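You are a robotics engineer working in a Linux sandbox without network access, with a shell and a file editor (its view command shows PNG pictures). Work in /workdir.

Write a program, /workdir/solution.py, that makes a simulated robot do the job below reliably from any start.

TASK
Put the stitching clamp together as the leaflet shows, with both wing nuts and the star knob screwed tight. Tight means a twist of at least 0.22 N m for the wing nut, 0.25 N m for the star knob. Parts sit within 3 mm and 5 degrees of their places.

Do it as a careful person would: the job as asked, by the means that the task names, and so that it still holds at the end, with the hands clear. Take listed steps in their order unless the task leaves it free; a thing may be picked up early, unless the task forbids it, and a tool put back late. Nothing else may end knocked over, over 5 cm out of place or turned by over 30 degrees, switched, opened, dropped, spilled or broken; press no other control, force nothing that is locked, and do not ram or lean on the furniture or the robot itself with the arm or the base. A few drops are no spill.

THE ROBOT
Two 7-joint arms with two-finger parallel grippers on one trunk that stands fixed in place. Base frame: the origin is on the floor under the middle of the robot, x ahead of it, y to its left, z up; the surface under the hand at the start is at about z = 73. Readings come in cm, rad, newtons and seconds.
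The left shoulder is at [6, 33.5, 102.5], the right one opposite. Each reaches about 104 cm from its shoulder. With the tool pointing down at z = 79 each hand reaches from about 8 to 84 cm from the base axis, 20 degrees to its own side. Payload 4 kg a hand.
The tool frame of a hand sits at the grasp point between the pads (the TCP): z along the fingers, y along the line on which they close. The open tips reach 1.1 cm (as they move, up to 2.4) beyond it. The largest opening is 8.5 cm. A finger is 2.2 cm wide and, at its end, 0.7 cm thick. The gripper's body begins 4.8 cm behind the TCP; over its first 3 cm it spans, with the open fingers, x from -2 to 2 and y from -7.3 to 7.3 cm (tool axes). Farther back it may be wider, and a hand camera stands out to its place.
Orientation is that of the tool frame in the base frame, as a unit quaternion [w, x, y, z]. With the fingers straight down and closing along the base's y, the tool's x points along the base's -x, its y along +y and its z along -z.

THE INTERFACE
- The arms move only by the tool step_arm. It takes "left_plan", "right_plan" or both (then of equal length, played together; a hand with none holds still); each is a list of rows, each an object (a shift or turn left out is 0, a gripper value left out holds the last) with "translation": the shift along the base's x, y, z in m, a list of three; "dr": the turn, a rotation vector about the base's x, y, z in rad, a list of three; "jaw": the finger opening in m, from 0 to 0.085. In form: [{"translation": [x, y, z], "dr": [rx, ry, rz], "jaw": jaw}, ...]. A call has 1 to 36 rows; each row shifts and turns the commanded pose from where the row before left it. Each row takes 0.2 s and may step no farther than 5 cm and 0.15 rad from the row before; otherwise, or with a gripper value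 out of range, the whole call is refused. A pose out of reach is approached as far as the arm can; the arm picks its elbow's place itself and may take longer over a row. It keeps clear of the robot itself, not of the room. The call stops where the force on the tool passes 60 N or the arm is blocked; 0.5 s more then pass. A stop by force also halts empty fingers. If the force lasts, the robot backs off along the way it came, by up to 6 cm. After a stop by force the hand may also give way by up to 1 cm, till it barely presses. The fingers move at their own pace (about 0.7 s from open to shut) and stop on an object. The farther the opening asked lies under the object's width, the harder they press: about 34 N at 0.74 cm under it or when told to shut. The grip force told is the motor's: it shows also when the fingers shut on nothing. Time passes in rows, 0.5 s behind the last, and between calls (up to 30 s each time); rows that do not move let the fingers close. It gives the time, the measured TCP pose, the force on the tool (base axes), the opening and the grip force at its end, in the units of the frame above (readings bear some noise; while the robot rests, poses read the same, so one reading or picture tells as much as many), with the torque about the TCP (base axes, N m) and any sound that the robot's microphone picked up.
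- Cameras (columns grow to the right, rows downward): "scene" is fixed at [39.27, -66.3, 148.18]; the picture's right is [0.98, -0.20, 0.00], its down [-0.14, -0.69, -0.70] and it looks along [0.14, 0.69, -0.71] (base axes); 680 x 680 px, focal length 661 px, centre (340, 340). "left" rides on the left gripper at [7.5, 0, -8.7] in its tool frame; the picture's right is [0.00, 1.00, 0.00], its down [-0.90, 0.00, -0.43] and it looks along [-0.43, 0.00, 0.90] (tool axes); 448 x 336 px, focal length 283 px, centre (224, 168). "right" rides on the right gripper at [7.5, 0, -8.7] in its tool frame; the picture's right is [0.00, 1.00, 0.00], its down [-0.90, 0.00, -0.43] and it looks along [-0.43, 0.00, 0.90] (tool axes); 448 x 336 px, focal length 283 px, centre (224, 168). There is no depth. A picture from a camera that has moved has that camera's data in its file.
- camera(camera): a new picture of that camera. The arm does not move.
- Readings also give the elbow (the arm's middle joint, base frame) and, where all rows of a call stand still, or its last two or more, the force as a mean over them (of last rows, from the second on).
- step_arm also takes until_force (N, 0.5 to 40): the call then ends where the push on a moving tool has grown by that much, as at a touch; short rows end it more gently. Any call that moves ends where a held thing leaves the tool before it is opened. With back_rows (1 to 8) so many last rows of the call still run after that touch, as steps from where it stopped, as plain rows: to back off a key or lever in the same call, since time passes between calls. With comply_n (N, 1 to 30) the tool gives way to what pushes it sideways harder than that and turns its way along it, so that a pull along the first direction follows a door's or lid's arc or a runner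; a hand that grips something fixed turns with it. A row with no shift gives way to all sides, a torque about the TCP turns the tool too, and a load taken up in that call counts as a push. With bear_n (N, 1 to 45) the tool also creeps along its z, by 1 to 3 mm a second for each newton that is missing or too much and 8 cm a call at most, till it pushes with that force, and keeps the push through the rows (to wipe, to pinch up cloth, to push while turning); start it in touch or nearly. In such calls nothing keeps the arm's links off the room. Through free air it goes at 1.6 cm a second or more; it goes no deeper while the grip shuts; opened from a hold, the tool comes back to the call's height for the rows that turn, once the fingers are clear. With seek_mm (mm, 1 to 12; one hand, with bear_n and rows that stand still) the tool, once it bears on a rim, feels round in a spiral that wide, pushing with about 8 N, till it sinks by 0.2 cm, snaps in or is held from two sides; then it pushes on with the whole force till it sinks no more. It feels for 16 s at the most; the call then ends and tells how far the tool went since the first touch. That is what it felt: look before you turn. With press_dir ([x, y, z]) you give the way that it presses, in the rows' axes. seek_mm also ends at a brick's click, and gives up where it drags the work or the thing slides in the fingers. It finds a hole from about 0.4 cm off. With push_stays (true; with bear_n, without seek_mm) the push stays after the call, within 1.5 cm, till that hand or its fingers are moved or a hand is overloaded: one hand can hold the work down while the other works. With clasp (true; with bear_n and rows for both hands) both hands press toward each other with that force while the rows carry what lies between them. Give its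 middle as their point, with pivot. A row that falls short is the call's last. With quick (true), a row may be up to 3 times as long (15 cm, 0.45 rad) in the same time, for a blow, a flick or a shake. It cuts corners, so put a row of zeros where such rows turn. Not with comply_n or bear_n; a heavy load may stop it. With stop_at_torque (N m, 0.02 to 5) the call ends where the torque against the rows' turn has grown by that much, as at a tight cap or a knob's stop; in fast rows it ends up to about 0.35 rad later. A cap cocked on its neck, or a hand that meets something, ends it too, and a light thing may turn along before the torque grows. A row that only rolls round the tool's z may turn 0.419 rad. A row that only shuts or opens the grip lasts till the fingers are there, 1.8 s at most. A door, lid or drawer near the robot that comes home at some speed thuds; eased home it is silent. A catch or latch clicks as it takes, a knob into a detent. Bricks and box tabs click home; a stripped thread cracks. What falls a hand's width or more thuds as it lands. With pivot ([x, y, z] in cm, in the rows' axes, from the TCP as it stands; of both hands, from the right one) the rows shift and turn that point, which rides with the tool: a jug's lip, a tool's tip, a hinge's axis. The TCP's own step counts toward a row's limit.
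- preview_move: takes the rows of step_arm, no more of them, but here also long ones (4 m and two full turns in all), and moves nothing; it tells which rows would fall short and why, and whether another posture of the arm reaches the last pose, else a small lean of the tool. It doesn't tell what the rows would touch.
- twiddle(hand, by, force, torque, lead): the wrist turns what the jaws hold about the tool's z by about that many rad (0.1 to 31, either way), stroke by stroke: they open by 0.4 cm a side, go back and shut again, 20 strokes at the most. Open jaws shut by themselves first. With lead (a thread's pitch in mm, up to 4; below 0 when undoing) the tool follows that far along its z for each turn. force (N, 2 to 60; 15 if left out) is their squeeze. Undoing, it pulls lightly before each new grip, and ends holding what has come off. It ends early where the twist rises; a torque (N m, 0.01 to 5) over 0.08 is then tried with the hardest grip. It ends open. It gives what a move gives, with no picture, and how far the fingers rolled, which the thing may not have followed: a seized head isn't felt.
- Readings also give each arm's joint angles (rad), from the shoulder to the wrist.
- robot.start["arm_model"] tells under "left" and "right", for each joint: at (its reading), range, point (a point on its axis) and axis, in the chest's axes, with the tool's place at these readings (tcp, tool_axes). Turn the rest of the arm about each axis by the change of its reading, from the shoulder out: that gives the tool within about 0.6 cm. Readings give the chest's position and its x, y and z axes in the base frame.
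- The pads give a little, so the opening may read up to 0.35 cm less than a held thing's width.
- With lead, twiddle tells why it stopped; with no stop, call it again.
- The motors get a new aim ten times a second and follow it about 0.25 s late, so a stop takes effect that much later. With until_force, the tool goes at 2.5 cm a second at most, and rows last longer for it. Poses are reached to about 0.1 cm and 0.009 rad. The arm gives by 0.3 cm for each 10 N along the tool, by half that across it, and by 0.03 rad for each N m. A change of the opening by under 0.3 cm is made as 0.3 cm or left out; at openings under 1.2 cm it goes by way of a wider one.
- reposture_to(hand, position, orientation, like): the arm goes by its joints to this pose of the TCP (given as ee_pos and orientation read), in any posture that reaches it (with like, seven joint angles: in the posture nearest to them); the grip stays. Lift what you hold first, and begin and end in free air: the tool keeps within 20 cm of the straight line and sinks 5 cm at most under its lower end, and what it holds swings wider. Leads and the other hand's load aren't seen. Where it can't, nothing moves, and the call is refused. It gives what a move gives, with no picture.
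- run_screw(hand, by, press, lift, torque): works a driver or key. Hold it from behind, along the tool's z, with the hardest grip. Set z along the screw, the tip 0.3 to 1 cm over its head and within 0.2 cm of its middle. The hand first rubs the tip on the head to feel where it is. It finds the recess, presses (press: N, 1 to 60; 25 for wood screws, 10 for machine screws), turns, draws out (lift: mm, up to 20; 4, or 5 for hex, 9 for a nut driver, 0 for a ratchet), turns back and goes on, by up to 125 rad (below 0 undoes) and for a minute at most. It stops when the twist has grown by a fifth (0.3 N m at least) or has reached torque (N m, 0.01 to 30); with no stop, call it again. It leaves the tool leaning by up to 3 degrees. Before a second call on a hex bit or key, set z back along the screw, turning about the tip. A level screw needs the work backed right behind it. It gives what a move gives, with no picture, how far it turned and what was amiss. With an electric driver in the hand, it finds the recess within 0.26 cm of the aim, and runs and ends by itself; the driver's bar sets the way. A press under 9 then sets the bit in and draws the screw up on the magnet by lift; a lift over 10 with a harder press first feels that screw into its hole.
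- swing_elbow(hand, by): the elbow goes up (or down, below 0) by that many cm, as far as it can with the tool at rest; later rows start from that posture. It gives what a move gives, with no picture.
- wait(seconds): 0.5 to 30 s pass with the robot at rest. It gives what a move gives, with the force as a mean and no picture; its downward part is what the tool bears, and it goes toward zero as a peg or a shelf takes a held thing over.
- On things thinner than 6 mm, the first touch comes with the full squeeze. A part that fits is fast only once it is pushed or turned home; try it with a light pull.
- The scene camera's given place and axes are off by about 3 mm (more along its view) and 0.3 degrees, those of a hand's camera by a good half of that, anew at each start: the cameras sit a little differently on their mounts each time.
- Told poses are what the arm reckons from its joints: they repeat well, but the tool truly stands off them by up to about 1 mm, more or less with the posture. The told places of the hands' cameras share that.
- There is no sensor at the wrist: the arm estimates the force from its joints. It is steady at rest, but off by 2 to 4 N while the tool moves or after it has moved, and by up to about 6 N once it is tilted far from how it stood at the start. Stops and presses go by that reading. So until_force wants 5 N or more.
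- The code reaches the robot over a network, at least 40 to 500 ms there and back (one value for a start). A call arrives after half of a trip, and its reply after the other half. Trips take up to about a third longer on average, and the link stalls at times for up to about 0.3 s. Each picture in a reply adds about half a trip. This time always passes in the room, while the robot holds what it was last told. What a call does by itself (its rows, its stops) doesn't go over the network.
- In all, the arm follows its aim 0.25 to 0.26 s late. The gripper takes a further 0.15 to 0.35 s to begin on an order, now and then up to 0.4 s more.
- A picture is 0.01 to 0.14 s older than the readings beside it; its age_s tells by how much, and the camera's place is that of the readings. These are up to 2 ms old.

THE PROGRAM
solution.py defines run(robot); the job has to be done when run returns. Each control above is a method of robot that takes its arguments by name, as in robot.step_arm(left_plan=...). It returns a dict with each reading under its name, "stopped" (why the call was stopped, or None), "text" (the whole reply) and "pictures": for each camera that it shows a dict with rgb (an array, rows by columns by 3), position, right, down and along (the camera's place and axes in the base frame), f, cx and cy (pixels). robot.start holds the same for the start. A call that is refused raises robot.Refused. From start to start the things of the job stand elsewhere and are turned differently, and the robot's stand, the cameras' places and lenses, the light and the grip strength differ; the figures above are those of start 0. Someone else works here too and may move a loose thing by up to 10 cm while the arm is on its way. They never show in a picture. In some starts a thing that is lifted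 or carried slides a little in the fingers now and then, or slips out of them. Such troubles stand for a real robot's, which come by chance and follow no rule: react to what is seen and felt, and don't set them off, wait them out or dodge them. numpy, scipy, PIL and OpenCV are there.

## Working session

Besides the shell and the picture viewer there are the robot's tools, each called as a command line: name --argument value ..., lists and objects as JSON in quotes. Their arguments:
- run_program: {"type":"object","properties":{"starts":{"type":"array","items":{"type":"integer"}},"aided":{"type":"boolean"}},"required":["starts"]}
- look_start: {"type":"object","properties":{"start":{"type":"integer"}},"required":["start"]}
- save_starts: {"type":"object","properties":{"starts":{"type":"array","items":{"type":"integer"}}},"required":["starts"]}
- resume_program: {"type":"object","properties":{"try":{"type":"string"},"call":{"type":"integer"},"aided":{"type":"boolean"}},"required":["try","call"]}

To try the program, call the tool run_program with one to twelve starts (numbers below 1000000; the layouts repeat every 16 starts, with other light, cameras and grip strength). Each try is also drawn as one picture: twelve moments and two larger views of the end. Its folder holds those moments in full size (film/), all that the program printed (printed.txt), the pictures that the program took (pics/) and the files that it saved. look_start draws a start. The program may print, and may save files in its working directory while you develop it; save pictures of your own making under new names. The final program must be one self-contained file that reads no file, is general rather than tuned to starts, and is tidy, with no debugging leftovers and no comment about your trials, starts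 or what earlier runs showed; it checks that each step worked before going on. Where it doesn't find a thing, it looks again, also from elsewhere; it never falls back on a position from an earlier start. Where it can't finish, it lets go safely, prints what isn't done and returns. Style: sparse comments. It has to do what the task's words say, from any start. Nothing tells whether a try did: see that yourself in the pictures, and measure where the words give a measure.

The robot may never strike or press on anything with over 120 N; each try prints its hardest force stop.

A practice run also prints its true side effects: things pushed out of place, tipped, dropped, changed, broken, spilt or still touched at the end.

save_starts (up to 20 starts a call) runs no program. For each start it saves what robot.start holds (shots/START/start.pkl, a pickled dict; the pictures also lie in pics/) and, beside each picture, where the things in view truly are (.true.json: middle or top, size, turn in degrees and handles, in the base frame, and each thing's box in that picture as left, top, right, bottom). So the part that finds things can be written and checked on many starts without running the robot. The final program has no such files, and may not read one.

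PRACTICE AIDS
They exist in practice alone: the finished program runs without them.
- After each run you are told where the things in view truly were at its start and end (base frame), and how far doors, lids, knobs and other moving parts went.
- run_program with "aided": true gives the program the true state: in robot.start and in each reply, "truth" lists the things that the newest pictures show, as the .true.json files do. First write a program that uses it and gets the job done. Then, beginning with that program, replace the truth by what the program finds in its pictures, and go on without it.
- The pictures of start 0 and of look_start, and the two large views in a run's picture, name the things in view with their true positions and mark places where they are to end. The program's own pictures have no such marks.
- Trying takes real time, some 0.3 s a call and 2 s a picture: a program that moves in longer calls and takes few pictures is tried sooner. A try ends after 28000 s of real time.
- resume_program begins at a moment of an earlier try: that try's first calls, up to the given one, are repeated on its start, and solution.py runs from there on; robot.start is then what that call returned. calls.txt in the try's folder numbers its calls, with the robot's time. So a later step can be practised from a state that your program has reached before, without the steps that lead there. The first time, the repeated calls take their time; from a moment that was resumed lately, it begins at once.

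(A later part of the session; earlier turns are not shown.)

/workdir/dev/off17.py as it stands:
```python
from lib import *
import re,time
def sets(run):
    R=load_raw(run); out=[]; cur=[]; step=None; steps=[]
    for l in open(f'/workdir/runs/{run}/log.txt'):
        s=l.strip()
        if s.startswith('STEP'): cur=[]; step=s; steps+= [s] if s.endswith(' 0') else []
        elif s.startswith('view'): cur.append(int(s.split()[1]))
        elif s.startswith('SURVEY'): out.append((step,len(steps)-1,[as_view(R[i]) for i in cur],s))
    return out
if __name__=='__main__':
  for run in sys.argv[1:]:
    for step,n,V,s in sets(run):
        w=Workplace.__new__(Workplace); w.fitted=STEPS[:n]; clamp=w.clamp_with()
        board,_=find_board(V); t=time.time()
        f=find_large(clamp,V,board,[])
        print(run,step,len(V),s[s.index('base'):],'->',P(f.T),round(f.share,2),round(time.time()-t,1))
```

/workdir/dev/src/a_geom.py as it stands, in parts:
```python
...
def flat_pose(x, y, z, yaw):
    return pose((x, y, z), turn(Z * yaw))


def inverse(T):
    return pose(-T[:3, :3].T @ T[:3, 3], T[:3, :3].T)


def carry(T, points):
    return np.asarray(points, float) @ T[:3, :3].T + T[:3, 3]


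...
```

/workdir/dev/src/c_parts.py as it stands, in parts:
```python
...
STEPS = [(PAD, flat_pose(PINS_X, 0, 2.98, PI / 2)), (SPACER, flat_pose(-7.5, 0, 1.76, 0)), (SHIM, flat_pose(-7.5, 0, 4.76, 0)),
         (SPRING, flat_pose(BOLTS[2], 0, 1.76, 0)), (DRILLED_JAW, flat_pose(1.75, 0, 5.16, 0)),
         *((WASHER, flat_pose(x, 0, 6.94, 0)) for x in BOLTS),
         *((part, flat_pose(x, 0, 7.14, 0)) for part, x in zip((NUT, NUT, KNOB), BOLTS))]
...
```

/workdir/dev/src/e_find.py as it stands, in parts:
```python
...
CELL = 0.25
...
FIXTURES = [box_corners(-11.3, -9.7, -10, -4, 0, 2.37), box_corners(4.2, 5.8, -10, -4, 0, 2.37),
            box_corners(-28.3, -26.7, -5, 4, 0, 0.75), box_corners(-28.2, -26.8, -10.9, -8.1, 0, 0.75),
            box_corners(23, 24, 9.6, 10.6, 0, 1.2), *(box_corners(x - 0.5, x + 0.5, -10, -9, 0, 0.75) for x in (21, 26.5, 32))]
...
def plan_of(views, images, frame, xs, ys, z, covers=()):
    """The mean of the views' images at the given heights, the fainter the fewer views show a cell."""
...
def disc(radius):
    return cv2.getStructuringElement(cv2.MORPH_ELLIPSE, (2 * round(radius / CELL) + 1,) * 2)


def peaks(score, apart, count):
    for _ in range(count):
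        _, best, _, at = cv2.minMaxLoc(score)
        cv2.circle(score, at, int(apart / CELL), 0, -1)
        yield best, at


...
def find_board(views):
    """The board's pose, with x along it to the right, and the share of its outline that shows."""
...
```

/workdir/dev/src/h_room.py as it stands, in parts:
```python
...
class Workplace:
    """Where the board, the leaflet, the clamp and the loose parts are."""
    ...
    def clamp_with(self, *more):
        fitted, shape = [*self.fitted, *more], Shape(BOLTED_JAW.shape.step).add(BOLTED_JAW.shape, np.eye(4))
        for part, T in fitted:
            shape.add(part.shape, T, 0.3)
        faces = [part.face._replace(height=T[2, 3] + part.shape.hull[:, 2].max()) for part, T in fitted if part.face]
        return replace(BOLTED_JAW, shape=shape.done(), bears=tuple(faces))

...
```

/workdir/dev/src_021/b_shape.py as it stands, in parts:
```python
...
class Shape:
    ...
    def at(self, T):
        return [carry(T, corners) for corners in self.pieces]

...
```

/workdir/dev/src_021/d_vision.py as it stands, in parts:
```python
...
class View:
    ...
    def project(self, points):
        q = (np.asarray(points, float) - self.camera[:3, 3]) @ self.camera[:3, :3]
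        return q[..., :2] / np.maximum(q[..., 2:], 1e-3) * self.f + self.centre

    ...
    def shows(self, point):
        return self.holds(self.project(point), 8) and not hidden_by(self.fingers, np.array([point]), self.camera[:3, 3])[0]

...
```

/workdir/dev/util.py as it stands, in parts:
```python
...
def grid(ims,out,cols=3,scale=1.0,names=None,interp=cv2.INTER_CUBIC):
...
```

```bash
cd /workdir; dev/brief.sh 022_start33 | cut -c1-900; grep -n "SURVEY\|^STEP" runs/022_start33/log.txt | head -50
```

```text
== 022_start33
 jaw pad 0: EX [ 53.4 -33.2 74.5] [(star knob, [53.88 -32.41 73.54 y37.0 t47.2], 0.75, 7.9)] i0.84 way(1.1,l,p0.0,0) ll0.89 b0.91 d0.01 INJECT c0.22 L0.13 b0.8 S[0.00 -0.03 0.01 y0.7 t0.3] 0.82
119.7 spacer 0: i0.78 way(1.5,l,p0.0,0) ll0.78 b0.89 d0.59 L0.07 b0.83 S[0.01 0.02 -0.04 y0.1 t0.4] 0.76
164.3 shim 0: i0.88 way(1.3,l,p0.0,0) ll0.92 b0.81 d0.52 L0.7 b0.84 S[0.01 0.04 -0.00 y0.4 t0.3] 0.9
205.7 spring 0: i0.67 id0.67t0.0 way(2.1,r,p0.0,0) ll0.67 b0.85 d0.62 L0.03 b0.85 S[0.01 0.06 0.06 y-0.1 t0.5] 0.62
256.2 drilled jaw 0: i0.86 way(1.2,l,p0.0,0) ll0.87 b0.78 d0.55 L0.04 b0.81 S[0.06 0.05 0.09 y-0.1 t0.2] 0.92
305.3 washer 0: i0.86 way(1.9,l,p0.0,0) ll0.83 b0.76 d0.7 L0.36 b0.78 S[-0.03 -0.02 0.05 y-0.0 t0.4] 0.79
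344.8 washer 0: i0.82 way(1.7,r,p0.0,0) ll0.9 INJECT
     TROUBLE the washer slipped out of the fingers
376.8 washer 1: b0.78 S[-0.03 -0.05 -0.11 y0.0 t0.0] 0.2 EX [43.8 -0.6 74.5] [(washer, [42.77 -0.91 74.98 y-0.2 t9.8], 0.45, 0.7)] EX [50.2 19. 76.3] [(washer, [50.80 18.00 76.26 y-0.2 t0.0], 0.18, -0.3)] EX [48. 36.3 74.5] [(washer, [47.68 35.51 75.30 y0.2 t0.0], 0.25, -0.5)] EX [47.4 27.1 74.5] [(washer, [47.57 27.64 74.73 y0.6 t28.1], 0.27, -0.3)] EX [54.2 19.4 76.3] [(washer, [53.39 20.96 76.26 y0.3 t0.0], 0.23, -0.7)] EX [54. 21.9 76.3] [(washer, [53.89 21.17 75.11 y4.4 t29.8], 0.22, -0.2)] EX [ 34. -29.3 74.5] [(washer, [32.92 -27.42 73.73 y-0.5 t45.6], 0.47, 0.9)] EX [ 38.1 -16.6 74.9] [(washer, [37.93 -17.12 74.64 y4.9 t33.0], 0.28, -0.1)] EX [ 38. -27.6 74.9] [(washer, [37.77 -28.24 74.97 y8.7 t44.6], 0.3, 0.0)] i0.91 way(1.7,r,p0.0,0) ll0.87 b0.72 d0.54 L0.41 b0.82 S[-0.05 -0.00 0.03 y0.0 t0.2] 0.78
554.6 washer 0: EX [ 61. -29.6 74.5] [(washer, [59.62 -30.55 73.60 y1.9 t45.1], 0.43, 0.7)] EX [43.5 15.6 74.5] [(washer, [43.03 14.68 74.76 y0.0 t11.0], 0.27, -0.1)] EX [ 49.8 -11.8 79.8] [(washer, [50.50 -11.33 75.16 y-4.8 t39.2], 0.29, -0.0)] EX [ 54.9 -11.8 74.5] [(washer, [52.93 -10.67 75.30 y0.0 t0.0], 0.1, -0.2)] EX [43.8 -0.6 74.5] [(washer, [42.88 -0.67 75.30 y0.1 t0.0], 0.36, 0.3)] EX [ 28.6 -13.7 74.5] [(washer, [27.89 -12.54 73.46 y-0.2 t43.7], 0.2, -1.0)] EX [48.2 36.6 74.5] [(washer, [47.71 35.75 74.75 y0.5 t27.5], 0.29, -0.1)] EX [ 38. -22.1 74.9] [(washer, [37.98 -21.79 74.82 y4.7 t37.6], 0.3, -0.0)] EX [ 38.1 -16.6 74.9] [(washer, [37.85 -16.95 74.85 y3.7 t30.3], 0.31, 0.1)] EX [ 38. -27.6 74.9] [(washer, [37.82 -27.96 75.29 y4.9 t44.1], 0.35, 0.4)]
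     TROUBLE the washer isn't found
703.6 washer 1: b0.77 S[0.00 -0.07 -0.09 y0.0 t0.0] 0.2 EX [34. 38.7 74.5] [(washer, [35.48 37.18 74.50 y-0.1 t0.0], 0.29, -0.1)] EX [44.2 15.4 74.5] [(washer, [43.30 15.07 74.50 y0.0 t0.0], 0.39, 0.5)] EX [ 60.9 -29.6 74.5] [(washer, [59.44 -30.52 73.68 y0.4 t45.8], 0.5, 1.1)] EX [50.2 19.3 76.3] [(washer, [50.74 20.97 76.26 y-0.1 t0.0], 0.22, -0.9)] EX [47.9 27.1 74.5] [(washer, [47.55 27.87 75.30 y0.6 t0.0], 0.27, -0.4)] EX [54.2 19.5 76.3] [(washer, [53.39 20.96 76.26 y0.0 t0.0], 0.22, -0.8)] EX [53.9 21.7 76.3] [(washer, [53.40 20.96 76.26 y0.1 t0.0], 0.23, -0.8)] EX [ 38. -22.1 74.9] [(washer, [38.59 -22.07 74.67 y0.9 t28.6], 0.28, -0.2)] EX [ 38.1 -16.6 74.9] [(washer, [38.35 -17.00 75.17 y0.7 t44.4], 0.3, -0.0)] EX [ 38. -27.6 74.9] [(washer, [37.80 -27.99 75.24 y7.0 t43.3], 0.34, 0.4)]
     TROUBLE the washer isn't found
868.8 washer 2: b0.77 S[-0.02 -0.05 -0.09 y0.0 t0.0] 0.18 EX [28.8 -2.9 74.5] [(washer, [27.43 -1.40 73.00 y0.4 t0.0], 0.2, -1.1)] EX [ 54.2 -11.7 74.5] [(washer, [52.89 -10.65 75.30 y0.0 t0.0], 0.06, -0.1)] EX [ 53.8 -11.8 79.8] [(washer, [53.06 -12.52 75.21 y1.7 t33.6], 0.4, 0.6)] EX [ 61.7 -30.1 74.5] [(washer, [61.57 -30.14 73.00 y-0.3 t0.0], 0.49, 0.8)] EX [ 34. -29.5 74.5] [(washer, [34.66 -28.48 74.50 y-0.5 t0.0], 0.26, -0.4)] EX [48.3 36.6 74.5] [(washer, [47.64 35.77 74.69 y-1.1 t28.7], 0.28, -0.2)] EX [43.8 -0.9 74.5] [(washer, [43.10 -0.43 74.50 y0.3 t0.0], 0.3, -0.0)] EX [ 38. -22. 74.9] [(washer, [38.40 -21.88 74.88 y3.1 t31.0], 0.29, -0.1)] EX [ 38.1 -16.5 74.9] [(washer, [38.22 -17.02 74.75 y4.0 t34.9], 0.29, -0.1)] EX [ 38. -27.5 74.9] [(washer, [37.70 -28.15 74.92 y3.9 t32.7], 0.28, -0.2)]
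     TROUBLE the washer isn't found
1020.8 washer 3: b0.76 S[0.01 -0.09 -0.10 y0.0 t0.0] 0.17 EX [ 50.7 -12.4 74.5] [(washer, [50.12 -11.48 74.83 y-2.4 t24.1], 0.35, 0.2)] EX [34.5 38.2 74.5] [(washer, [33.76 36.66 73.67 y-10.3 t45.1], 0.37, 0.3)] EX [ 49.7 -11.8 79.8] [(washer, [50.37 -11.24 79.62 y-1.0 t7.4], 0.31, 0.0)] EX [50.3 19. 76.3] [(washer, [50.98 17.82 76.26 y-0.3 t0.0], 0.15, -0.3)] EX [47.4 27.1 74.5] [(washer, [47.51 27.87 75.30 y0.3 t0.0], 0.28, -0.2)] EX [55.5 19. 74.5] [(washer, [53.66 17.28 75.30 y-0.0 t0.0], 0.11, -0.3)] EX [54. 19.5 76.3] [(washer, [53.95 17.62 76.50 y-4.0 t29.2], 0.25, -0.1)] EX [ 38. -22.1 74.9] [(washer, [38.49 -21.82 75.30 y-0.1 t0.0], 0.26, -0.4)] EX [ 38. -27.6 74.9] [(washer, [38.28 -27.67 75.61 y7.9 t45.1], 0.32, 0.2)] EX [ 38.1 -16.6 74.9] [(washer, [37.68 -16.99 74.81 y4.5 t32.1], 0.28, -0.2)]
     TROUBLE the washer isn't found
1170.4 washer 4: b0.77 S[0.00 -0.05 -0.13 y0.0 t0.0] 0.18 EX [44. 16.1 74.5] [(washer, [43.12 14.77 75.30 y0.1 t0.0], 0.29, -0.1)] EX [34.6 38.5 74.5] [(washer, [33.71 37.11 73.66 y-8.4 t42.5], 0.43, 0.6)] EX [ 61.4 -29.9 74.5] [(washer, [61.72 -30.33 73.75 y4.1 t35.3], 0.37, 0.4)] EX [54.1 21.7 76.3] [(washer, [53.85 21.23 75.44 y-0.8 t42.8], 0.29, -0.0)] EX [50.3 19.5 76.3] [(washer, [50.39 21.23 75.50 y8.5 t41.3], 0.31, 0.1)] EX [ 54.4 -12. 74.5] [(washer, [52.81 -11.50 75.30 y0.0 t0.0], 0.21, -0.2)] EX [ 33.2 -29.5 74.5] [(washer, [33.46 -29.69 73.46 y-1.4 t16.3], 0.39, 0.4)] EX [ 38. -22.1 74.9] [(washer, [37.68 -22.49 74.88 y6.9 t42.5], 0.3, -0.0)] EX [ 38.1 -16.6 74.9] [(washer, [38.42 -17.03 74.69 y-6.1 t39.3], 0.3, 0.0)] EX [ 38. -27.6 74.9] [(washer, [37.61 -28.07 75.16 y6.9 t43.6], 0.29, -0.1)]
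     TROUBLE the washer isn't found
1334.0 washer 5: b0.77 S[-0.00 -0.09 -0.19 y-0.0 t0.0] 0.19 EX [28. 19.1 74.5] [(washer, [27.43 17.73 73.21 y4.2 t30.7], 0.17, -1.4)] EX [ 49.7 -11.7 79.8] [(washer, [51.09 -12.40 74.79 y1.2 t20.4], 0.43, 0.7)] EX [ 60.7 -29.6 74.5] [(washer, [61.61 -30.17 73.00 y0.4 t0.0], 0.44, 0.6)] EX [53.9 21.7 76.3] [(washer, [53.42 20.96 76.26 y-0.5 t0.0], 0.25, -0.5)] EX [43.8 -0.6 74.5] [(washer, [42.92 -0.85 74.99 y-2.3 t20.6], 0.41, 0.5)] EX [47.9 27.1 74.5] [(washer, [47.69 27.68 74.89 y-6.7 t31.7], 0.25, -0.5)] EX [48. 36.3 74.5] [(washer, [47.74 35.80 74.71 y1.4 t31.2], 0.28, -0.1)] EX [ 38. -22.1 74.9] [(washer, [37.68 -21.78 75.02 y-6.5 t38.9], 0.27, -0.3)] EX [ 38.1 -16.6 74.9] [(washer, [38.05 -16.27 74.81 y3.8 t35.8], 0.28, -0.2)] EX [ 38. -27.6 74.9] [(washer, [37.57 -27.22 75.16 y-5.0 t45.0], 0.29, -0.1)]
     TROUBLE the washer isn't found
     END 7 real 2823
2:STEP jaw pad 0
25:SURVEY board [47.86 4.32 74.50 y-90.7 t0.0] 0.89 base [51.86 4.97 74.50 y-90.7 t0.1] 0.84
92:STEP spacer 0
136:STEP shim 0
180:STEP spring 0
223:STEP drilled jaw 0
269:STEP washer 0
310:STEP washer 0
333:STEP washer 1
356:SURVEY board [47.86 4.32 74.50 y-90.7 t0.0] 0.9 base [51.99 4.97 74.50 y-90.8 t0.4] 0.71
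474:STEP washer 0
495:SURVEY board [47.85 4.31 74.50 y-90.7 t0.0] 0.89 base [51.95 4.96 74.50 y-90.6 t0.1] 0.72
574:STEP washer 1
595:SURVEY board [47.86 4.31 74.50 y-90.7 t0.0] 0.9 base [51.98 4.99 74.50 y-90.7 t0.2] 0.73
685:STEP washer 2
706:SURVEY board [47.87 4.34 74.50 y-90.7 t0.0] 0.89 base [51.93 4.97 74.50 y-90.4 t0.1] 0.83
792:STEP washer 3
813:SURVEY board [47.85 4.34 74.50 y-90.7 t0.0] 0.87 base [51.89 4.97 74.50 y-90.5 t0.1] 0.77
899:STEP washer 4
920:SURVEY board [47.88 4.32 74.50 y-90.7 t0.0] 0.9 base [51.93 4.98 74.50 y-90.6 t0.1] 0.78
1010:STEP washer 5
1031:SURVEY board [47.86 4.33 74.50 y-90.7 t0.0] 0.9 base [51.96 4.98 74.50 y-90.8 t0.1] 0.73
```

```bash
cd /workdir; dev/brief.sh 022_start47 | sed 's/ EX \[[^E]*)\]/ EX/g' | cut -c1-600; dev/brief.sh 022_start44 | sed 's/ EX \[[^E]*)\]/ EX/g' | cut -c1-500
```

```text
== 022_start47
 jaw pad 0: i0.91 way(1.4,l,p0.0,0) ll0.89 b0.85 d0.3 L0.06 b0.85 S[-0.07 0.02 0.04 y-0.0 t0.6] 0.78
110.4 spacer 0: i0.77 way(2.1,r,p0.0,0) ll0.76 b0.83 d0.46 L-0.0 b0.74 S[-0.04 -0.06 -0.02 y0.3 t1.0] 0.7
170.6 shim 0: i0.93 way(2.5,l,p-0.25,0) ll0.69 b0.71 d0.65 L0.53 b0.77 S[-0.04 -0.02 -0.03 y-0.2 t0.2] 0.83
238.5 spring 0: i0.67 id0.67t0.1 way(2.8,r,p-0.25,0) ll0.72 b0.77 d0.53 L0.02 b0.77 S[-0.00 -0.12 0.06 y-0.1 t0.5] 0.63
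301.1 drilled jaw 0: i0.82 way(1.9,l,p-0.25,0) ll0.87 b0.63 d0.54 L-0.04 b0.73 S[0.05 0.01 0.00 y-0.0 t0.3] 0.92
349.2 washer 0: i0.87 way(1.8,r,p0.0,0) ll0.9 b0.79 INJECT
     TROUBLE the washer slipped out of the fingers
394.5 washer 1: b0.84 S[0.01 0.03 0.62 y-0.0 t0.1] 0.44 EX EX EX EX EX EX EX EX i0.81 way(1.7,r,p0.0,0) ll0.89 b0.75 d-0.05 c0.16 L0.63 b0.79 S[0.04 0.00 0.15 y-0.0 t0.2] 0.78
590.1 washer 0: i0.86 way(1.8,r,p0.0,0) ll0.83 b0.76 d0.57 L0.36 b0.79 S[-0.00 -0.03 0.01 y-0.0 t0.2] 0.84
683.0 washer 0: i0.76 way(4.5,l,p0.25,0) ll0.63 MISSED i0.75 way(4.5,l,p0.25,0) ll0.63 !stopped in row 3 (left hand): the held thing left the tool;  MISSED i0.78 way(4.6,r,p0.25,0) ll0.65 MISSED i0.78 way(4.6,r,p-0.25,0) ll0.76 !stopped in row 3 (right hand): the held thing left the tool; MISSED i0.76 way(4.6,r,p-0.25,0) ll0.72 INJECT
     TROUBLE the washer slipped out of the fingers
867.9 washer 1: b0.68 S[0.02 0.00 0.02 y-0.0 t0.0] 0.17 i0.85 way(4.6,r,p0.25,0) ll0.77 b0.63 d0.6 L-0.05 b0.72 S[-0.01 -0.08 0.01 y-0.0 t0.2] 0.8
1001.9 wing nut 0: i0.71 way(1.8,r,p0.0,0) ll0.81 !stopped in row 4 (right hand): the held thing left the tool;
     TROUBLE the wing nut slipped out of the fingers
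1033.5 wing nut 1: b0.81 S[0.09 0.01 -0.01 y57.3 t0.1] 0.36 i0.72 way(1.8,r,p0.0,0) ll0.78 b0.75
     TROUBLE the right arm didn't get through
1122.1 wing nut 2: b0.84 S[0.08 0.03 -0.00 y60.5 t0.0] 0.39 i0.7 way(2.2,r,p0.0,0) ll0.74 b0.72 d0.04 c0.03 c0.08 c0.06 c0.07 L0.92 b0.72 d0.34 L0.6 b0.84 S[0.01 -0.07 0.66 y161.3 t0.1] 0.77 -0.18 -0.25 -0.06 0.09 0.05 0.04
1354.3 wing nut 0: i0.7 way(2.1,r,p0.0,0) ll0.71 b0.67 INJECT
     TROUBLE the wing nut slipped out of the fingers
1386.7 wing nut 1: b0.65 S[-0.08 -0.02 0.76 y27.3 t0.1] 0.77 b0.64 S[-0.04 -0.01 0.72 y27.5 t0.2] 0.78
1525.1 star knob 0: i0.69 way(2.9,r,p0.75,0) ll0.17
     TROUBLE the star knob has been moved
1542.3 star knob 1: b0.73 S[0.03 0.05 0.42 y15.9 t0.1] 0.16 i0.67 id0.77t1.2 way(2.9,r,p0.75,0) ll0.81 i0.74 way(1.7,l,p0.0,0) ll0.74 b0.66 d-0.41 c0.01 c0.02 c0.02 c0.01 L1.43 b0.58
     TROUBLE the left arm didn't get through
1731.1 star knob 2: b0.73 S[-0.05 -0.09 1.17 y30.6 t0.1] 0.16 EX EX
     TROUBLE the star knob isn't found
1840.0 star knob 3: b0.73 S[-0.06 -0.02 0.48 y18.9 t0.1] 0.15 i0.78 way(1.7,l,p0.0,0) ll0.7 b0.61 d-0.34 c0.01 c0.17 L1.11 b0.74 S[-0.06 0.06 0.61 y9.8 t0.6] 0.8
     END 11 real 5841
== 022_start44
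 jaw pad 0: EX i0.69 way(1.2,l,p0.0,0) ll0.45 INJECT
     TROUBLE the jaw pad slipped out of the fingers
94.4 jaw pad 1: b0.74 S[-0.01 -0.11 -0.33 y0.3 t0.5] 0.6 NOCOL i0.64t39.3 id0.65t39.4 way(3.2,l,p0.25,0) ll0.68 i0.72 way(1.4,l,p0.0,0) ll0.91 b0.86 d0.35 L0.01 b0.78 S[-0.06 0.02 0.08 y-0.2 t0.4] 0.74
220.5 spacer 0: i0.73 way(3.3,l,p0.5,0) ll0.4 b0.91 d0.57 L0.04 b0.81 S[-0.03 -0.02 -0.03 y0.4 t0.5] 0.76
269.6 shim 0: i0.66 way(2.2,r,p0.25,0) ll0.95 b0.83 d0.58 L0.53 b0.79 S[-0.05 -0.00 0.03 y0.7 t0.7] 0.89
323.1 spring 0: i0.68 id0.68t0.0 way(2.5,r,p0.0,0) ll0.7 b0.73 d0.5 L0.02 b0.81 S[-0.06 0.02 -0.03 y-0.0 t0.2] 0.66
364.7 drilled jaw 0: i0.94 way(1.3,r,p0.0,0) ll0.93 INJECT
     TROUBLE the drilled jaw slipped out of the fingers
388.5 drilled jaw 1:
     TROUBLE the right arm has no clear way
391.1 drilled jaw 2:
     TROUBLE the right arm has no clear way
394.7 drilled jaw 3:
     TROUBLE the right arm has no clear way
397.6 drilled jaw 4:
     TROUBLE the right arm has no clear way
400.6 drilled jaw 5:
     TROUBLE the right arm has no clear way
     END 4 real 946
```

```bash
cd /workdir/dev; export OMP_NUM_THREADS=1 OPENBLAS_NUM_THREADS=1; cat > off26.py <<'E'
from lib import *
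from off17 import sets
S=sets('022_start33')
p=np.array([47.7,9.1,75.6])
ims=[]
for step,n,V,s in S[1:3]:
    for v in V:
        if v.shows(p):
            u=v.project(p).astype(int)
            im=np.pad(v.rgb,((50,50),(50,50),(0,0)))[u[1]:u[1]+100,u[0]:u[0]+100]
            ims.append(cv2.resize(im,None,fx=3,fy=3,interpolation=cv2.INTER_CUBIC))
print(len(ims))
grid(ims,'/workdir/v/a.png',4)
E
python3 off26.py
```

```text
9
```

View /workdir/v/a.png

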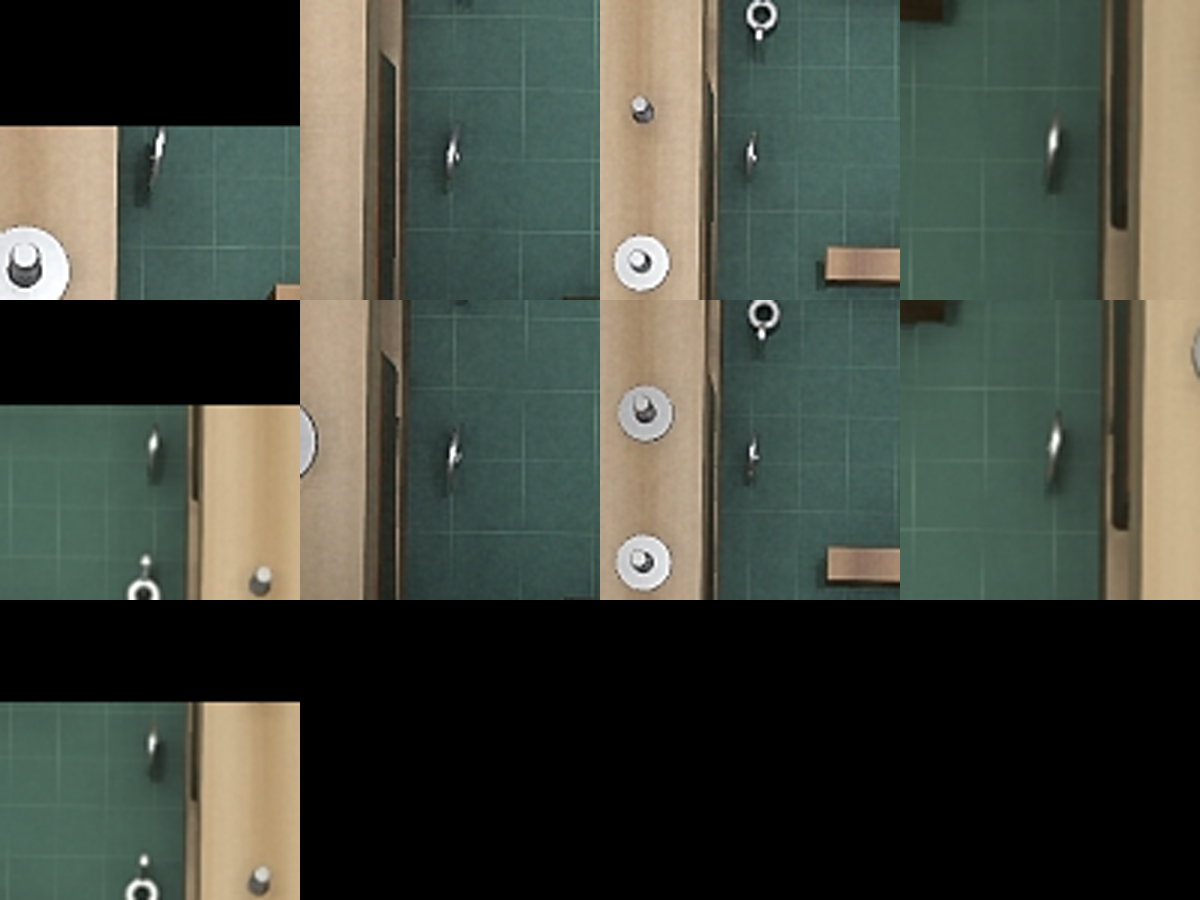

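```bash
cd /workdir/dev; export OMP_NUM_THREADS=1 OPENBLAS_NUM_THREADS=1; cat > off26.py <<'E'
from lib import *
from off17 import sets
S=sets('022_start33')
p=np.array([47.7,9.1,75.6])
ims=[]
for step,n,V,s in S[1:3]:
    w=Workplace.__new__(Workplace); w.fitted=STEPS[:n]; clamp=w.clamp_with()
    board,_=find_board(V); base=flat_pose(51.95,4.96,74.5,math.radians(-90.7))
    covers=clamp.shape.at(base)+[carry(board,c) for c in FIXTURES[:5]]
    xs, ys = np.arange(-55, 55, CELL), np.arange(-20, 32, CELL)
    q=carry(inverse(board),p); i,j=int((q[0]+55)/CELL),int((q[1]+20)/CELL)
    busy=[v.busy() for v in V]
    f=plan_of(V,busy,board,xs,ys,0.7,covers)
    print('busy',f[j-4:j+5,i-4:i+5].max(), [ (round(b,2),(np.array(a)*CELL+[-55,-20]).tolist()) for b,a in peaks(f.copy(),1.9,30)])
    ims.append(np.dstack([np.uint8(np.clip(f*400,0,255))[::-1]]*3))
    g=[np.clip((v.tint[...,0]-0.05)/0.15,0,1) for v in V]
    f=plan_of(V,g,board,xs,ys,1.2,covers)
    inner, outer = (cv2.filter2D(f, -1, disc(r) / np.float32(disc(r).sum())) for r in (0.8, 2))
    b=inner-1.5*outer
    print('grey',b[j-4:j+5,i-4:i+5].max(), [ (round(b,2),(np.array(a)*CELL+[-55,-20]).tolist()) for b,a in peaks(b.copy(),1.9,20)])
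    ims.append(np.dstack([np.uint8(np.clip(f*255,0,255))[::-1]]*3))
    print(q)
grid([cv2.resize(i,None,fx=1.6,fy=1.6) for i in ims],'/workdir/v/a.png',2)
E
python3 off26.py
```

```text
busy 0.1986116 [(0.67, [17.25, 28.75]), (0.66, [19.25, 28.5]), (0.65, [29.25, -4.25]), (0.64, [26.5, -9.5]), (0.62, [15.5, 28.5]), (0.61, [11.75, 28.25]), (0.6, [10.5, 22.0]), (0.58, [-12.0, 21.0]), (0.58, [21.0, -9.5]), (0.57, [2.25, -0.5]), (0.57, [32.0, -9.5]), (0.56, [28.5, 30.75]), (0.55, [13.75, 28.25]), (0.49, [-11.25, 28.0]), (0.48, [20.25, 30.25]), (0.48, [27.75, 19.5]), (0.47, [14.0, 23.0]), (0.44, [37.5, 4.5]), (0.44, [21.75, 23.25]), (0.44, [4.75, 25.0]), (0.44, [-2.25, 25.75]), (0.43, [38.0, 7.75]), (0.42, [-7.5, 21.0]), (0.41, [-13.0, 19.5]), (0.4, [28.0, -3.0]), (0.39, [1.75, 25.0]), (0.39, [28.25, 29.0]), (0.39, [-7.75, 23.0]), (0.38, [30.75, -5.25]), (0.37, [4.0, -0.25])]
grey 0.32756364 [(0.59, [21.0, -9.25]), (0.55, [32.0, -9.5]), (0.5, [-29.25, -9.25]), (0.49, [-25.75, -9.5]), (0.47, [29.25, -4.25]), (0.45, [2.25, -0.5]), (0.33, [-5.0, 0.0]), (0.29, [26.25, -9.75]), (0.23, [-31.75, -0.25]), (0.23, [-49.25, 7.5]), (0.23, [-29.25, -0.25]), (0.22, [-49.25, -14.5]), (0.21, [-25.75, -1.0]), (0.21, [47.75, 8.25]), (0.21, [-23.25, -0.25]), (0.21, [48.0, -12.75]), (0.2, [42.5, -20.0]), (0.16, [-44.5, 18.0]), (0.16, [43.25, 19.0]), (0.16, [-32.75, 29.25])]
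[-4.779 -0.212  1.1  ]
busy 0.19047903 [(0.65, [16.75, 28.5]), (0.64, [29.25, -4.25]), (0.6, [10.5, 22.0]), (0.58, [2.25, -0.5]), (0.57, [21.0, -9.25]), (0.57, [19.5, 28.5]), (0.57, [26.5, -9.5]), (0.56, [-12.0, 21.25]), (0.56, [11.75, 28.0]), (0.56, [32.0, -9.25]), (0.51, [15.0, 28.25]), (0.49, [27.75, 19.25]), (0.48, [28.25, 30.25]), (0.48, [-11.25, 28.0]), (0.47, [19.75, 30.25]), (0.47, [-12.75, 19.5]), (0.47, [14.25, 23.0]), (0.46, [18.0, 29.75]), (0.44, [-2.25, 25.75]), (0.44, [4.75, 24.75]), (0.44, [37.25, 4.5]), (0.43, [38.0, 7.75]), (0.43, [21.75, 23.25]), (0.42, [28.25, -2.75]), (0.39, [3.5, 30.75]), (0.38, [-8.0, 21.0]), (0.38, [30.75, -5.25]), (0.38, [12.75, 24.0]), (0.37, [1.75, 25.0]), (0.37, [4.0, -0.75])]
grey 0.31525964 [(0.58, [21.0, -9.25]), (0.56, [26.5, -9.5]), (0.55, [32.0, -9.5]), (0.49, [-29.25, -9.25]), (0.48, [-25.75, -9.5]), (0.47, [29.25, -4.25]), (0.45, [2.25, -0.5]), (0.32, [-5.0, 0.0]), (0.24, [-31.75, -0.25]), (0.23, [-49.5, 7.5]), (0.23, [-25.75, -1.0]), (0.23, [-49.25, -14.5]), (0.23, [-29.25, -0.25]), (0.22, [48.0, -12.75]), (0.22, [48.0, 8.5]), (0.2, [42.5, -20.0]), (0.2, [-23.25, -0.25]), (0.16, [-44.75, 18.0]), (0.16, [43.25, 19.25]), (0.16, [30.75, 30.25])]
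[-4.79  -0.212  1.1  ]
```

View /workdir/v/a.png

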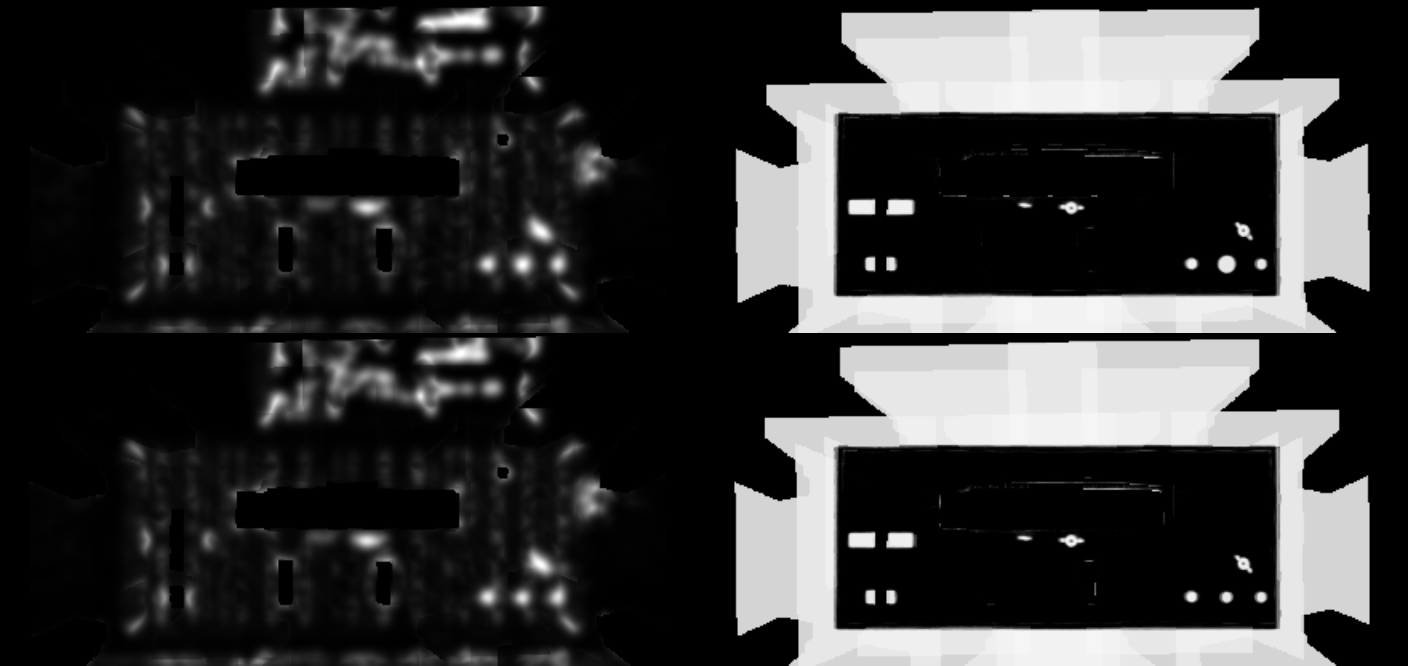

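```bash
cd /workdir/dev; export OMP_NUM_THREADS=1 OPENBLAS_NUM_THREADS=1; cat > off27.py <<'E'
from lib import *
from off17 import sets
ims=[]
for run in sorted(glob.glob('/workdir/runs/022_*')):
    run=run.split('/')[-1]
    S=sets(run)
    for step,n,V,s in (S[0],S[-1]):
        board,_=find_board(V)
        xs, ys = np.arange(-36, -18, 0.1), np.arange(-15, 9, 0.1)
        im=np.dstack([plan_of(V,[v.rgb[...,c] for v in V],board,xs,ys,0.75) for c in range(3)])
        im=np.uint8(np.clip(im*1.2,0,255))
        for c in FIXTURES[2:4]:
            cv2.rectangle(im,tuple(int(v) for v in (c[0,:2]-(-36,-15))*10),tuple(int(v) for v in (c[-1,:2]-(-36,-15))*10),(255,0,0))
        im=np.ascontiguousarray(im[::-1]); cv2.putText(im,run[-2:]+' '+str(n),(3,15),0,0.5,(255,255,0))
        ims.append(im)
grid(ims,'/workdir/v/a.png',8)
E
python3 off27.py
```

```text
(no output)
```

View /workdir/v/a.png

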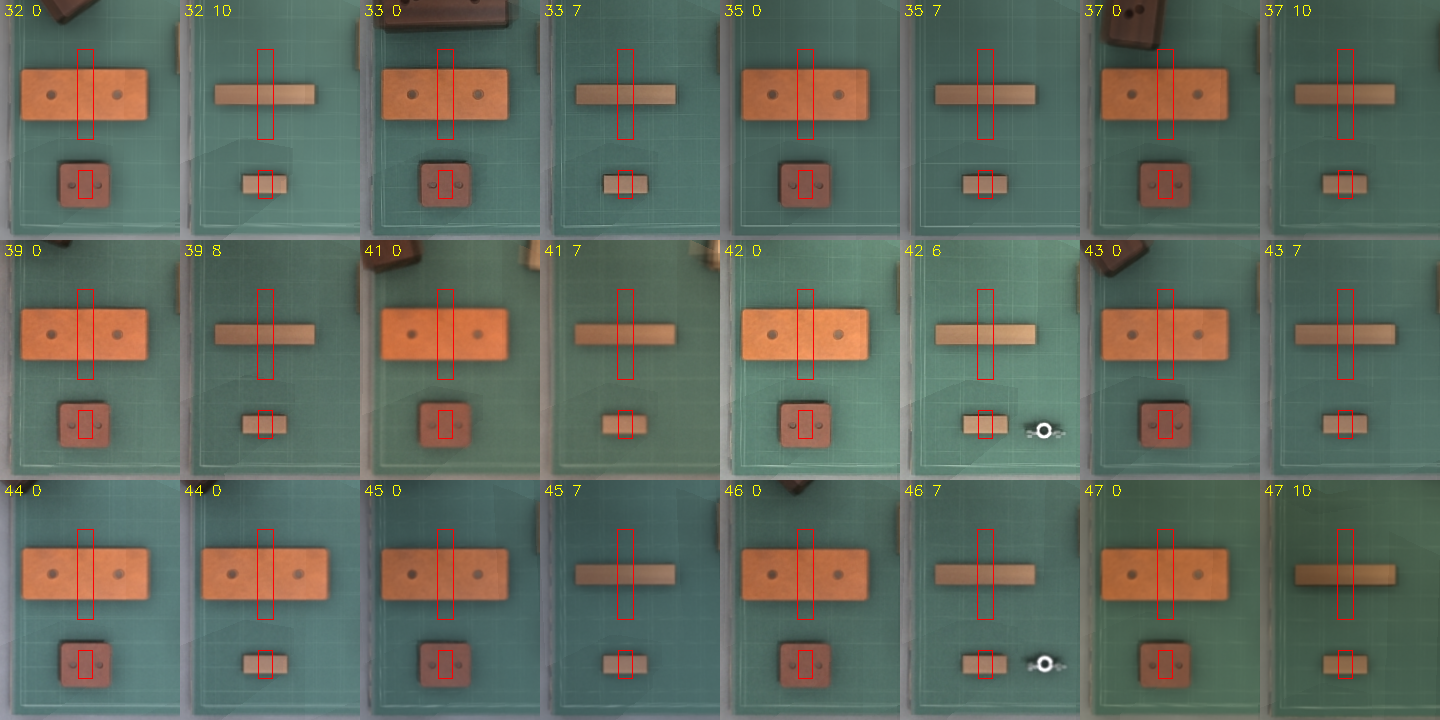

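```bash
cd /workdir; grep -n "INJECT drilled" -B12 -A22 runs/022_start44/log.txt | cut -c1-230; grep -n "SURVEY" -A10 runs/022_start44/log.txt | grep -v "^[0-9]*-      " | cut -c1-200| head -30; cat dev/off13.py | head -50
```

```text
326-  way drilled jaw 1.3 right pitch 0.0 Grip(yaw=0, width=5.0, tips=0.1, spare=0.9, cost=0, along=-1, skew=0, pitches=(-3.0, -2.75, -2.5, -2.25, -2.0, -1.75, -1.5, -1.25, -1.0, -0.75, -0.5, -0.25, 0.0, 0.25, 0.5, 0.75, 1.0, 1.25
327-      373.9 r n4 [45.45 -3.34 83.2 ] e[-0.04  0.04 -0.04] roll 0.28/0.93 q6 1.06/0.84 ez129 w7.04 0.1 F[-1.6  1.1  1.7] Tz0.13   
328-      view 65
329-  last look [45.48 -4.38 76.89 y-89.9 t0.2] 0.93 143
330-      375.1 r n2 [45.53 -3.34 81.28] e[0.04 0.05 0.03] roll 0.26/0.93 q6 1.02/0.80 ez128 w7.04 0.0 F[-1.1  1.   2.5] Tz0.1   
331-      376.7 r n4 [45.51 -3.36 79.04] e[ 0.03  0.03 -0.03] roll 0.24/0.94 q6 0.98/0.75 ez127 w7.04 0.0 F[-0.9  1.4  2.2] Tz0.28 {'until_force': 10}  
332-      378.6 r n2 [45.51 -3.35 79.06] e[ 0.03  0.04 -0.01] roll 0.24/0.94 q6 0.98/0.75 ez127 w4.99 37.1 F[-0.8  2.2  2.3] Tz0.22   
333-      379.8 r n3 [45.48 -3.29 80.04] e[-0.    0.1  -0.03] roll 0.25/0.94 q6 1.00/0.77 ez128 w4.99 37.9 F[-1.   1.5 -1.7] Tz0.17   
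334-      383.6 r n13 [ 57.33 -11.05  87.94] e[ 0.04  0.03 -0.03] roll -1.33/-1.92 q6 1.32/1.09 ez127 w4.99 37.8 F[-0.1  1.4 -1.4] Tz0.11   
335-      view 66
336-  inhand drilled jaw fit [ 0.02 -0.    0.  ] 0.84 true False
337-  held [-0.02 -0.00 -0.00 y0.0 t0.1] 0.84 slid [-0.01 -0.00 -0.01 y0.0 t0.1] 0.84
338:  INJECT drilled jaw 4 [57.33 -11.05 87.94 y-86.3 t179.8]
339-      388.5 r n13 [ 71.21 -10.11  87.91] e[-0.05  0.1  -0.06] roll -1.60/-1.85 q6 1.62/1.53 ez118 w0.0 30.4 F[0.  1.6 1.3] Tz0.18   
340-TROUBLE the drilled jaw slipped out of the fingers 
341-STEP drilled jaw 1
342-      389.9 r n2 [ 71.2  -10.11  87.91] e[-0.06  0.1  -0.06] roll -1.60/-1.85 q6 1.62/1.53 ez118 w1.2 0.0 F[0.  1.6 1.3] Tz0.16   
343-      391.1 r n3 [ 71.34 -10.18  93.97] e[0.08 0.03 0.  ] roll -1.70/-1.85 q6 1.78/1.78 ez119 w1.2 0.1 F[0.5 0.7 1.8] Tz0.06   
344-TROUBLE the right arm has no clear way 
345-STEP drilled jaw 2
346-      392.5 r n2 [ 71.3  -10.15  93.94] e[ 0.04  0.06 -0.03] roll -1.70/-1.85 q6 1.78/1.77 ez119 w2.39 0.0 F[0.2 0.8 1.7] Tz0.22   
347-      394.7 r n3 [ 71.06 -10.23  97.83] e[-0.2  -0.02 -2.14] roll -1.83/-1.85 q6 1.93/1.93 ez118 w2.39 0.1 F[-0.5  1.   0.1] Tz0.11   
348-TROUBLE the right arm has no clear way 
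349-STEP drilled jaw 3
350-      396.1 r n2 [ 71.05 -10.23  97.83] e[-0.01  0.    0.  ] roll -1.83/-1.85 q6 1.93/1.93 ez118 w3.61 0.0 F[-0.4  1.1  0.1] Tz0.13   
351-      397.6 r n3 [ 70.93 -10.26  98.78] e[-0.13 -0.03 -5.05] roll -1.84/-1.85 q6 1.94/1.93 ez118 w3.61 0.1 F[-0.1  0.3  0.5] Tz0.15   
352-TROUBLE the right arm has no clear way 
353-STEP drilled jaw 4
354-      399.1 r n2 [ 70.93 -10.26  98.78] e[0. 0. 0.] roll -1.84/-1.85 q6 1.94/1.93 ez118 w4.81 0.1 F[0.  0.3 0.5] Tz0.16   
355-      400.6 r n3 [ 70.71 -10.34  99.69] e[-0.22 -0.08 -5.09] roll -1.84/-1.85 q6 1.95/1.94 ez119 w4.81 0.1 F[0.5 0.8 0.1] Tz0.11   
356-TROUBLE the right arm has no clear way 
357-STEP drilled jaw 5
358-      402.0 r n2 [ 70.71 -10.34  99.68] e[ 0.    0.   -0.01] roll -1.84/-1.85 q6 1.95/1.94 ez119 w6.0 0.0 F[0.5 0.8 0. ] Tz0.11   
359-      403.6 r n3 [ 70.52 -10.35 100.66] e[-0.19 -0.01 -5.03] roll -1.84/-1.85 q6 1.96/1.95 ez120 w6.0 0.0 F[0.  1.4 0.7] Tz0.02   
360-TROUBLE the right arm has no clear way 
25:SURVEY board [52.46 -5.42 74.50 y-89.9 t0.0] 0.7 base [64.22 -10.30 74.50 y93.7 t0.2] 0.89
26-   drilled jaw [45.44 -4.41 76.87 y-90.0 t0.2] 0.86
27-   spacer [66.29 26.13 74.50 y-41.0 t0.0] 0.87
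28-   shim [51.96 22.06 75.30 y-90.1 t0.0] 0.95
29-   jaw pad [42.94 22.05 75.30 y89.8 t0.0] 0.9
30-   leaflet [[-19.1, 21.9], [25.6, 17.6]]
31-   spring [39.79 -15.42 74.50 y0.4 t0.0]
32-   wing nut [56.82 -41.19 73.00 y163.4 t0.0]
33-   wing nut [54.49 -24.67 74.49 y16.8 t0.0]
34-   washer [43.02 -26.39 75.30 y0.1 t0.0]
35-   washer [43.02 -31.89 75.30 y0.2 t0.0]
--
94:SURVEY board [52.45 -5.43 74.50 y-90.0 t0.0] 0.73 base [64.22 -10.30 74.50 y93.6 t0.1] 0.86
95-   drilled jaw [45.44 -4.39 76.87 y-89.9 t0.2] 0.85
96-   spacer [66.28 26.14 74.50 y-41.0 t0.0] 0.87
97-   shim [51.97 22.06 75.30 y-90.1 t0.0] 0.92
98-   jaw pad [59.55 0.99 76.16 y22.6 t38.8] 0.81
99-   wing nut [56.80 -41.21 73.00 y163.2 t0.0]
100-   spring [39.78 -15.44 74.50 y-0.9 t0.0]
101-   wing nut [54.47 -24.69 74.50 y16.7 t0.0]
102-   washer [43.00 -37.40 75.30 y-0.2 t0.0]
103-   washer [42.99 -31.90 75.30 y0.3 t0.0]
104-   washer [43.00 -26.40 75.30 y-0.5 t0.0]
exec(open('lib.py').read())
import time
ODD=pickle.load(open('odd_poses.pkl','rb'))
class Fake:
    class Refused(Exception): pass
    def __init__(s,start): s.start=start
def truth_pose(part,t,rng):
    yaw,tilt=math.radians(t['yaw']),math.radians(t['tilt'])
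    a=rng.uniform(0,2*PI) if not part.face else 0
    R=turn(Z*yaw)@turn(tilt*np.array([math.cos(a),math.sin(a),0]))
    mid=part.shape.middle.copy()
    if part is BOLTED_JAW: mid[:2]=0
    T=pose(np.array(t['centre'])-R@mid,R)
    T[2,3]=t['foot_top_z'][0]-(part.shape.hull@R[2]).min()
    return levelled(part,T)
def world(n,rng):
    meta=pickle.load(open(glob.glob(f'/workdir/runs/0[01][09]_start{n}')[0]+'/meta.pkl','rb'))
    things={}
    for t in meta['things']: things.setdefault(TRUE[t['name']],[]).append(t)
    job=Job(Fake(meta['start']))
    b=things['board'][0]; job.board=flat_pose(*b['centre'][:2],BOARD_TOP,math.radians(wrapped(b['yaw']+90,180)-90))
    l=things['leaflet'][0]; job.leaflet=leaflet_at(flat_pose(*l['centre'][:2],73,math.radians(l['yaw']))@pose((0,-9.65,0)),45)
    job.base=truth_pose(BOLTED_JAW,things['bolted jaw'][0],rng)
    for k,ts in things.items():
        if k in PARTS and k!='bolted jaw':
            for i,t in enumerate(ts): job.things.append(Thing(PARTS[k],levelled(PARTS[k],ODD[n,k,i]) if t['tilt']>3 and (n,k,i) in ODD else truth_pose(PARTS[k],t,rng)))
    return job
if __name__=='__main__':
  rng=np.random.default_rng(0)
  for n in map(int,sys.argv[1:]):
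    job=world(n,rng); print('== layout',n%16,'base',P(job.base),'missing',[p.name for p in job.missing()])
    for part,seat in STEPS:
        c=[t for t in job.things if t.part is part]
        if not c: print('  none',part.name); job.add_to_clamp(part,seat); continue
        thing=c[0]
        for k in range(4):
            t0=time.time()
            pl=Planner(job.hands,part,Relief(job.bodies(thing)),job.base@seat)
            ways=pl.direct_ways(thing.T)
            if ways:
                w=ways[0]; (w[0]>3.3 or k) and print(f'  {part.name:12}',P(thing.T),f'direct {w[0]:.1f} {w[1].name} pitch {w[3].pitch} yaw{w[3].grip.yaw:.1f} al{w[3].grip.along} op{w[3].opening} n={len(ways)} {time.time()-t0:.1f}s'); break
            ways=pl.relay_ways(thing)
            if not ways: print(f'  {part.name:12}',P(thing.T),'NO WAY'); break
            w=ways[0]; print(f'  {part.name:12}',P(thing.T),f'RELAY {w[0]:.1f} {w[1].name} pitch {w[3].pitch} yaw{w[3].grip.yaw:.1f} al{w[3].grip.along} op{w[3].opening} ->',P(w[4]),f'{time.time()-t0:.1f}s')
            thing.T=levelled(part,flat_pose(*w[4][:3,3],yaw_of(w[4])) if tilt_of(w[4])<0.52 else w[4]); thing.relays+=1
            if tilt_of(thing.T)<0.01: thing.T[2,3]=BOARD_TOP-part.shape.hull[:,2].min()
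        job.things.remove(thing); job.add_to_clamp(part,seat)
```

```bash
cd /workdir; grep -n "didn't get through" -B10 runs/022_start47/log.txt | cut -c1-260; grep -h "didn't get through" -c runs/02*/log.txt | paste -sd' '
```

```text
779-      1112.2 r n3 [ 48.87 -32.48  78.15] e[ 0.1  -0.07 -0.  ] roll -0.08/-0.56 q6 0.64/0.57 ez134 w1.52 21.4 F[-0.9 -0.8 -1.8] Tz-0.09   
780-      1116.5 r n14 [ 62.42 -14.91  87.76] e[ 0.01 -0.06  0.02] roll 1.53/1.76 q6 1.21/1.18 ez130 w1.52 21.2 F[-2.5 -0.7 -0.4] Tz-0.08   
781-      view 168
782-  inhand wing nut fit [-0.  0. -0.] 0.75 true False
783-      1118.7 r n3 [ 69.44 -10.98  87.72] e[ 0.06 -0.07 -0.02] roll 1.60/1.75 q6 1.45/1.43 ez123 w1.52 20.8 F[-2.9  0.9 -0.2] Tz0.01   
784-      view 169
785-  inhand wing nut fit [ 0.  0. -0.] 0.74 true False
786-  base [64.77 -0.08 74.48 y89.7 t0.1] 0.75
787-      1120.9 r n3 [ 64.69 -10.82  86.59] e[ 0.01 -0.08 -0.02] roll 1.51/1.72 q6 1.27/1.25 ez127 w1.52 20.6 F[-2.  -1.  -1.3] Tz-0.03   
788-      1122.1 r n2 [ 64.75 -10.65  86.1 ] e[0.07 0.09 0.49] roll 1.51/1.72 q6 1.26/1.23 ez127 w1.52 20.9 F[-1.5 -0.1  5.5] Tz0.03   
789:TROUBLE the right arm didn't get through 
--
1138-      view 232
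1139-  inhand star knob fit [-0.04 -0.   -0.  ] 0.35 true False
1140-      1719.2 l n3 [60.78  1.94 88.47] e[-0.07 -0.1  -0.13] roll 1.72/2.08 q6 1.38/1.27 ez125 w4.0 20.8 F[ 2.  -1.3 -2.3] Tz-0.04   
1141-      view 233
1142-  inhand star knob fit [-0.03 -0.   -0.  ] 0.31 true False
1143-  base [65.01 -0.34 74.54 y89.5 t0.1] 0.58
1144-      1726.8 l n3 [64.93  4.37 87.35] e[-0.13 -0.1  -0.06] roll 1.70/2.02 q6 1.43/1.33 ez123 w4.0 20.9 F[ 1.8 -1.2 -1.3] Tz-0.01   
1145-      1728.1 l n2 [65.03  4.37 86.55] e[-0.03 -0.1   0.14] roll 1.69/2.01 q6 1.41/1.32 ez123 w4.0 20.5 F[-0.2  0.   1.5] Tz0.09   
1146-      1729.6 l n3 [65.03  4.38 86.55] e[-0.06 -0.2   0.28] roll 1.69/2.01 q6 1.41/1.31 ez123 w4.0 21.2 F[ 0.5 -2.   2.1] Tz0.09   
1147-      1731.1 l n3 [65.09  4.36 86.54] e[-0.02 -0.31  0.41] roll 1.70/2.01 q6 1.42/1.32 ez123 w4.0 20.9 F[-0.1 -2.3  3.7] Tz0.01   
1148:TROUBLE the left arm didn't get through 
0 0 0 0 0 0 0 0 0 0 0 0 0 0 0 0 0 0 0 0 0 0 0 0 0 0 2
```

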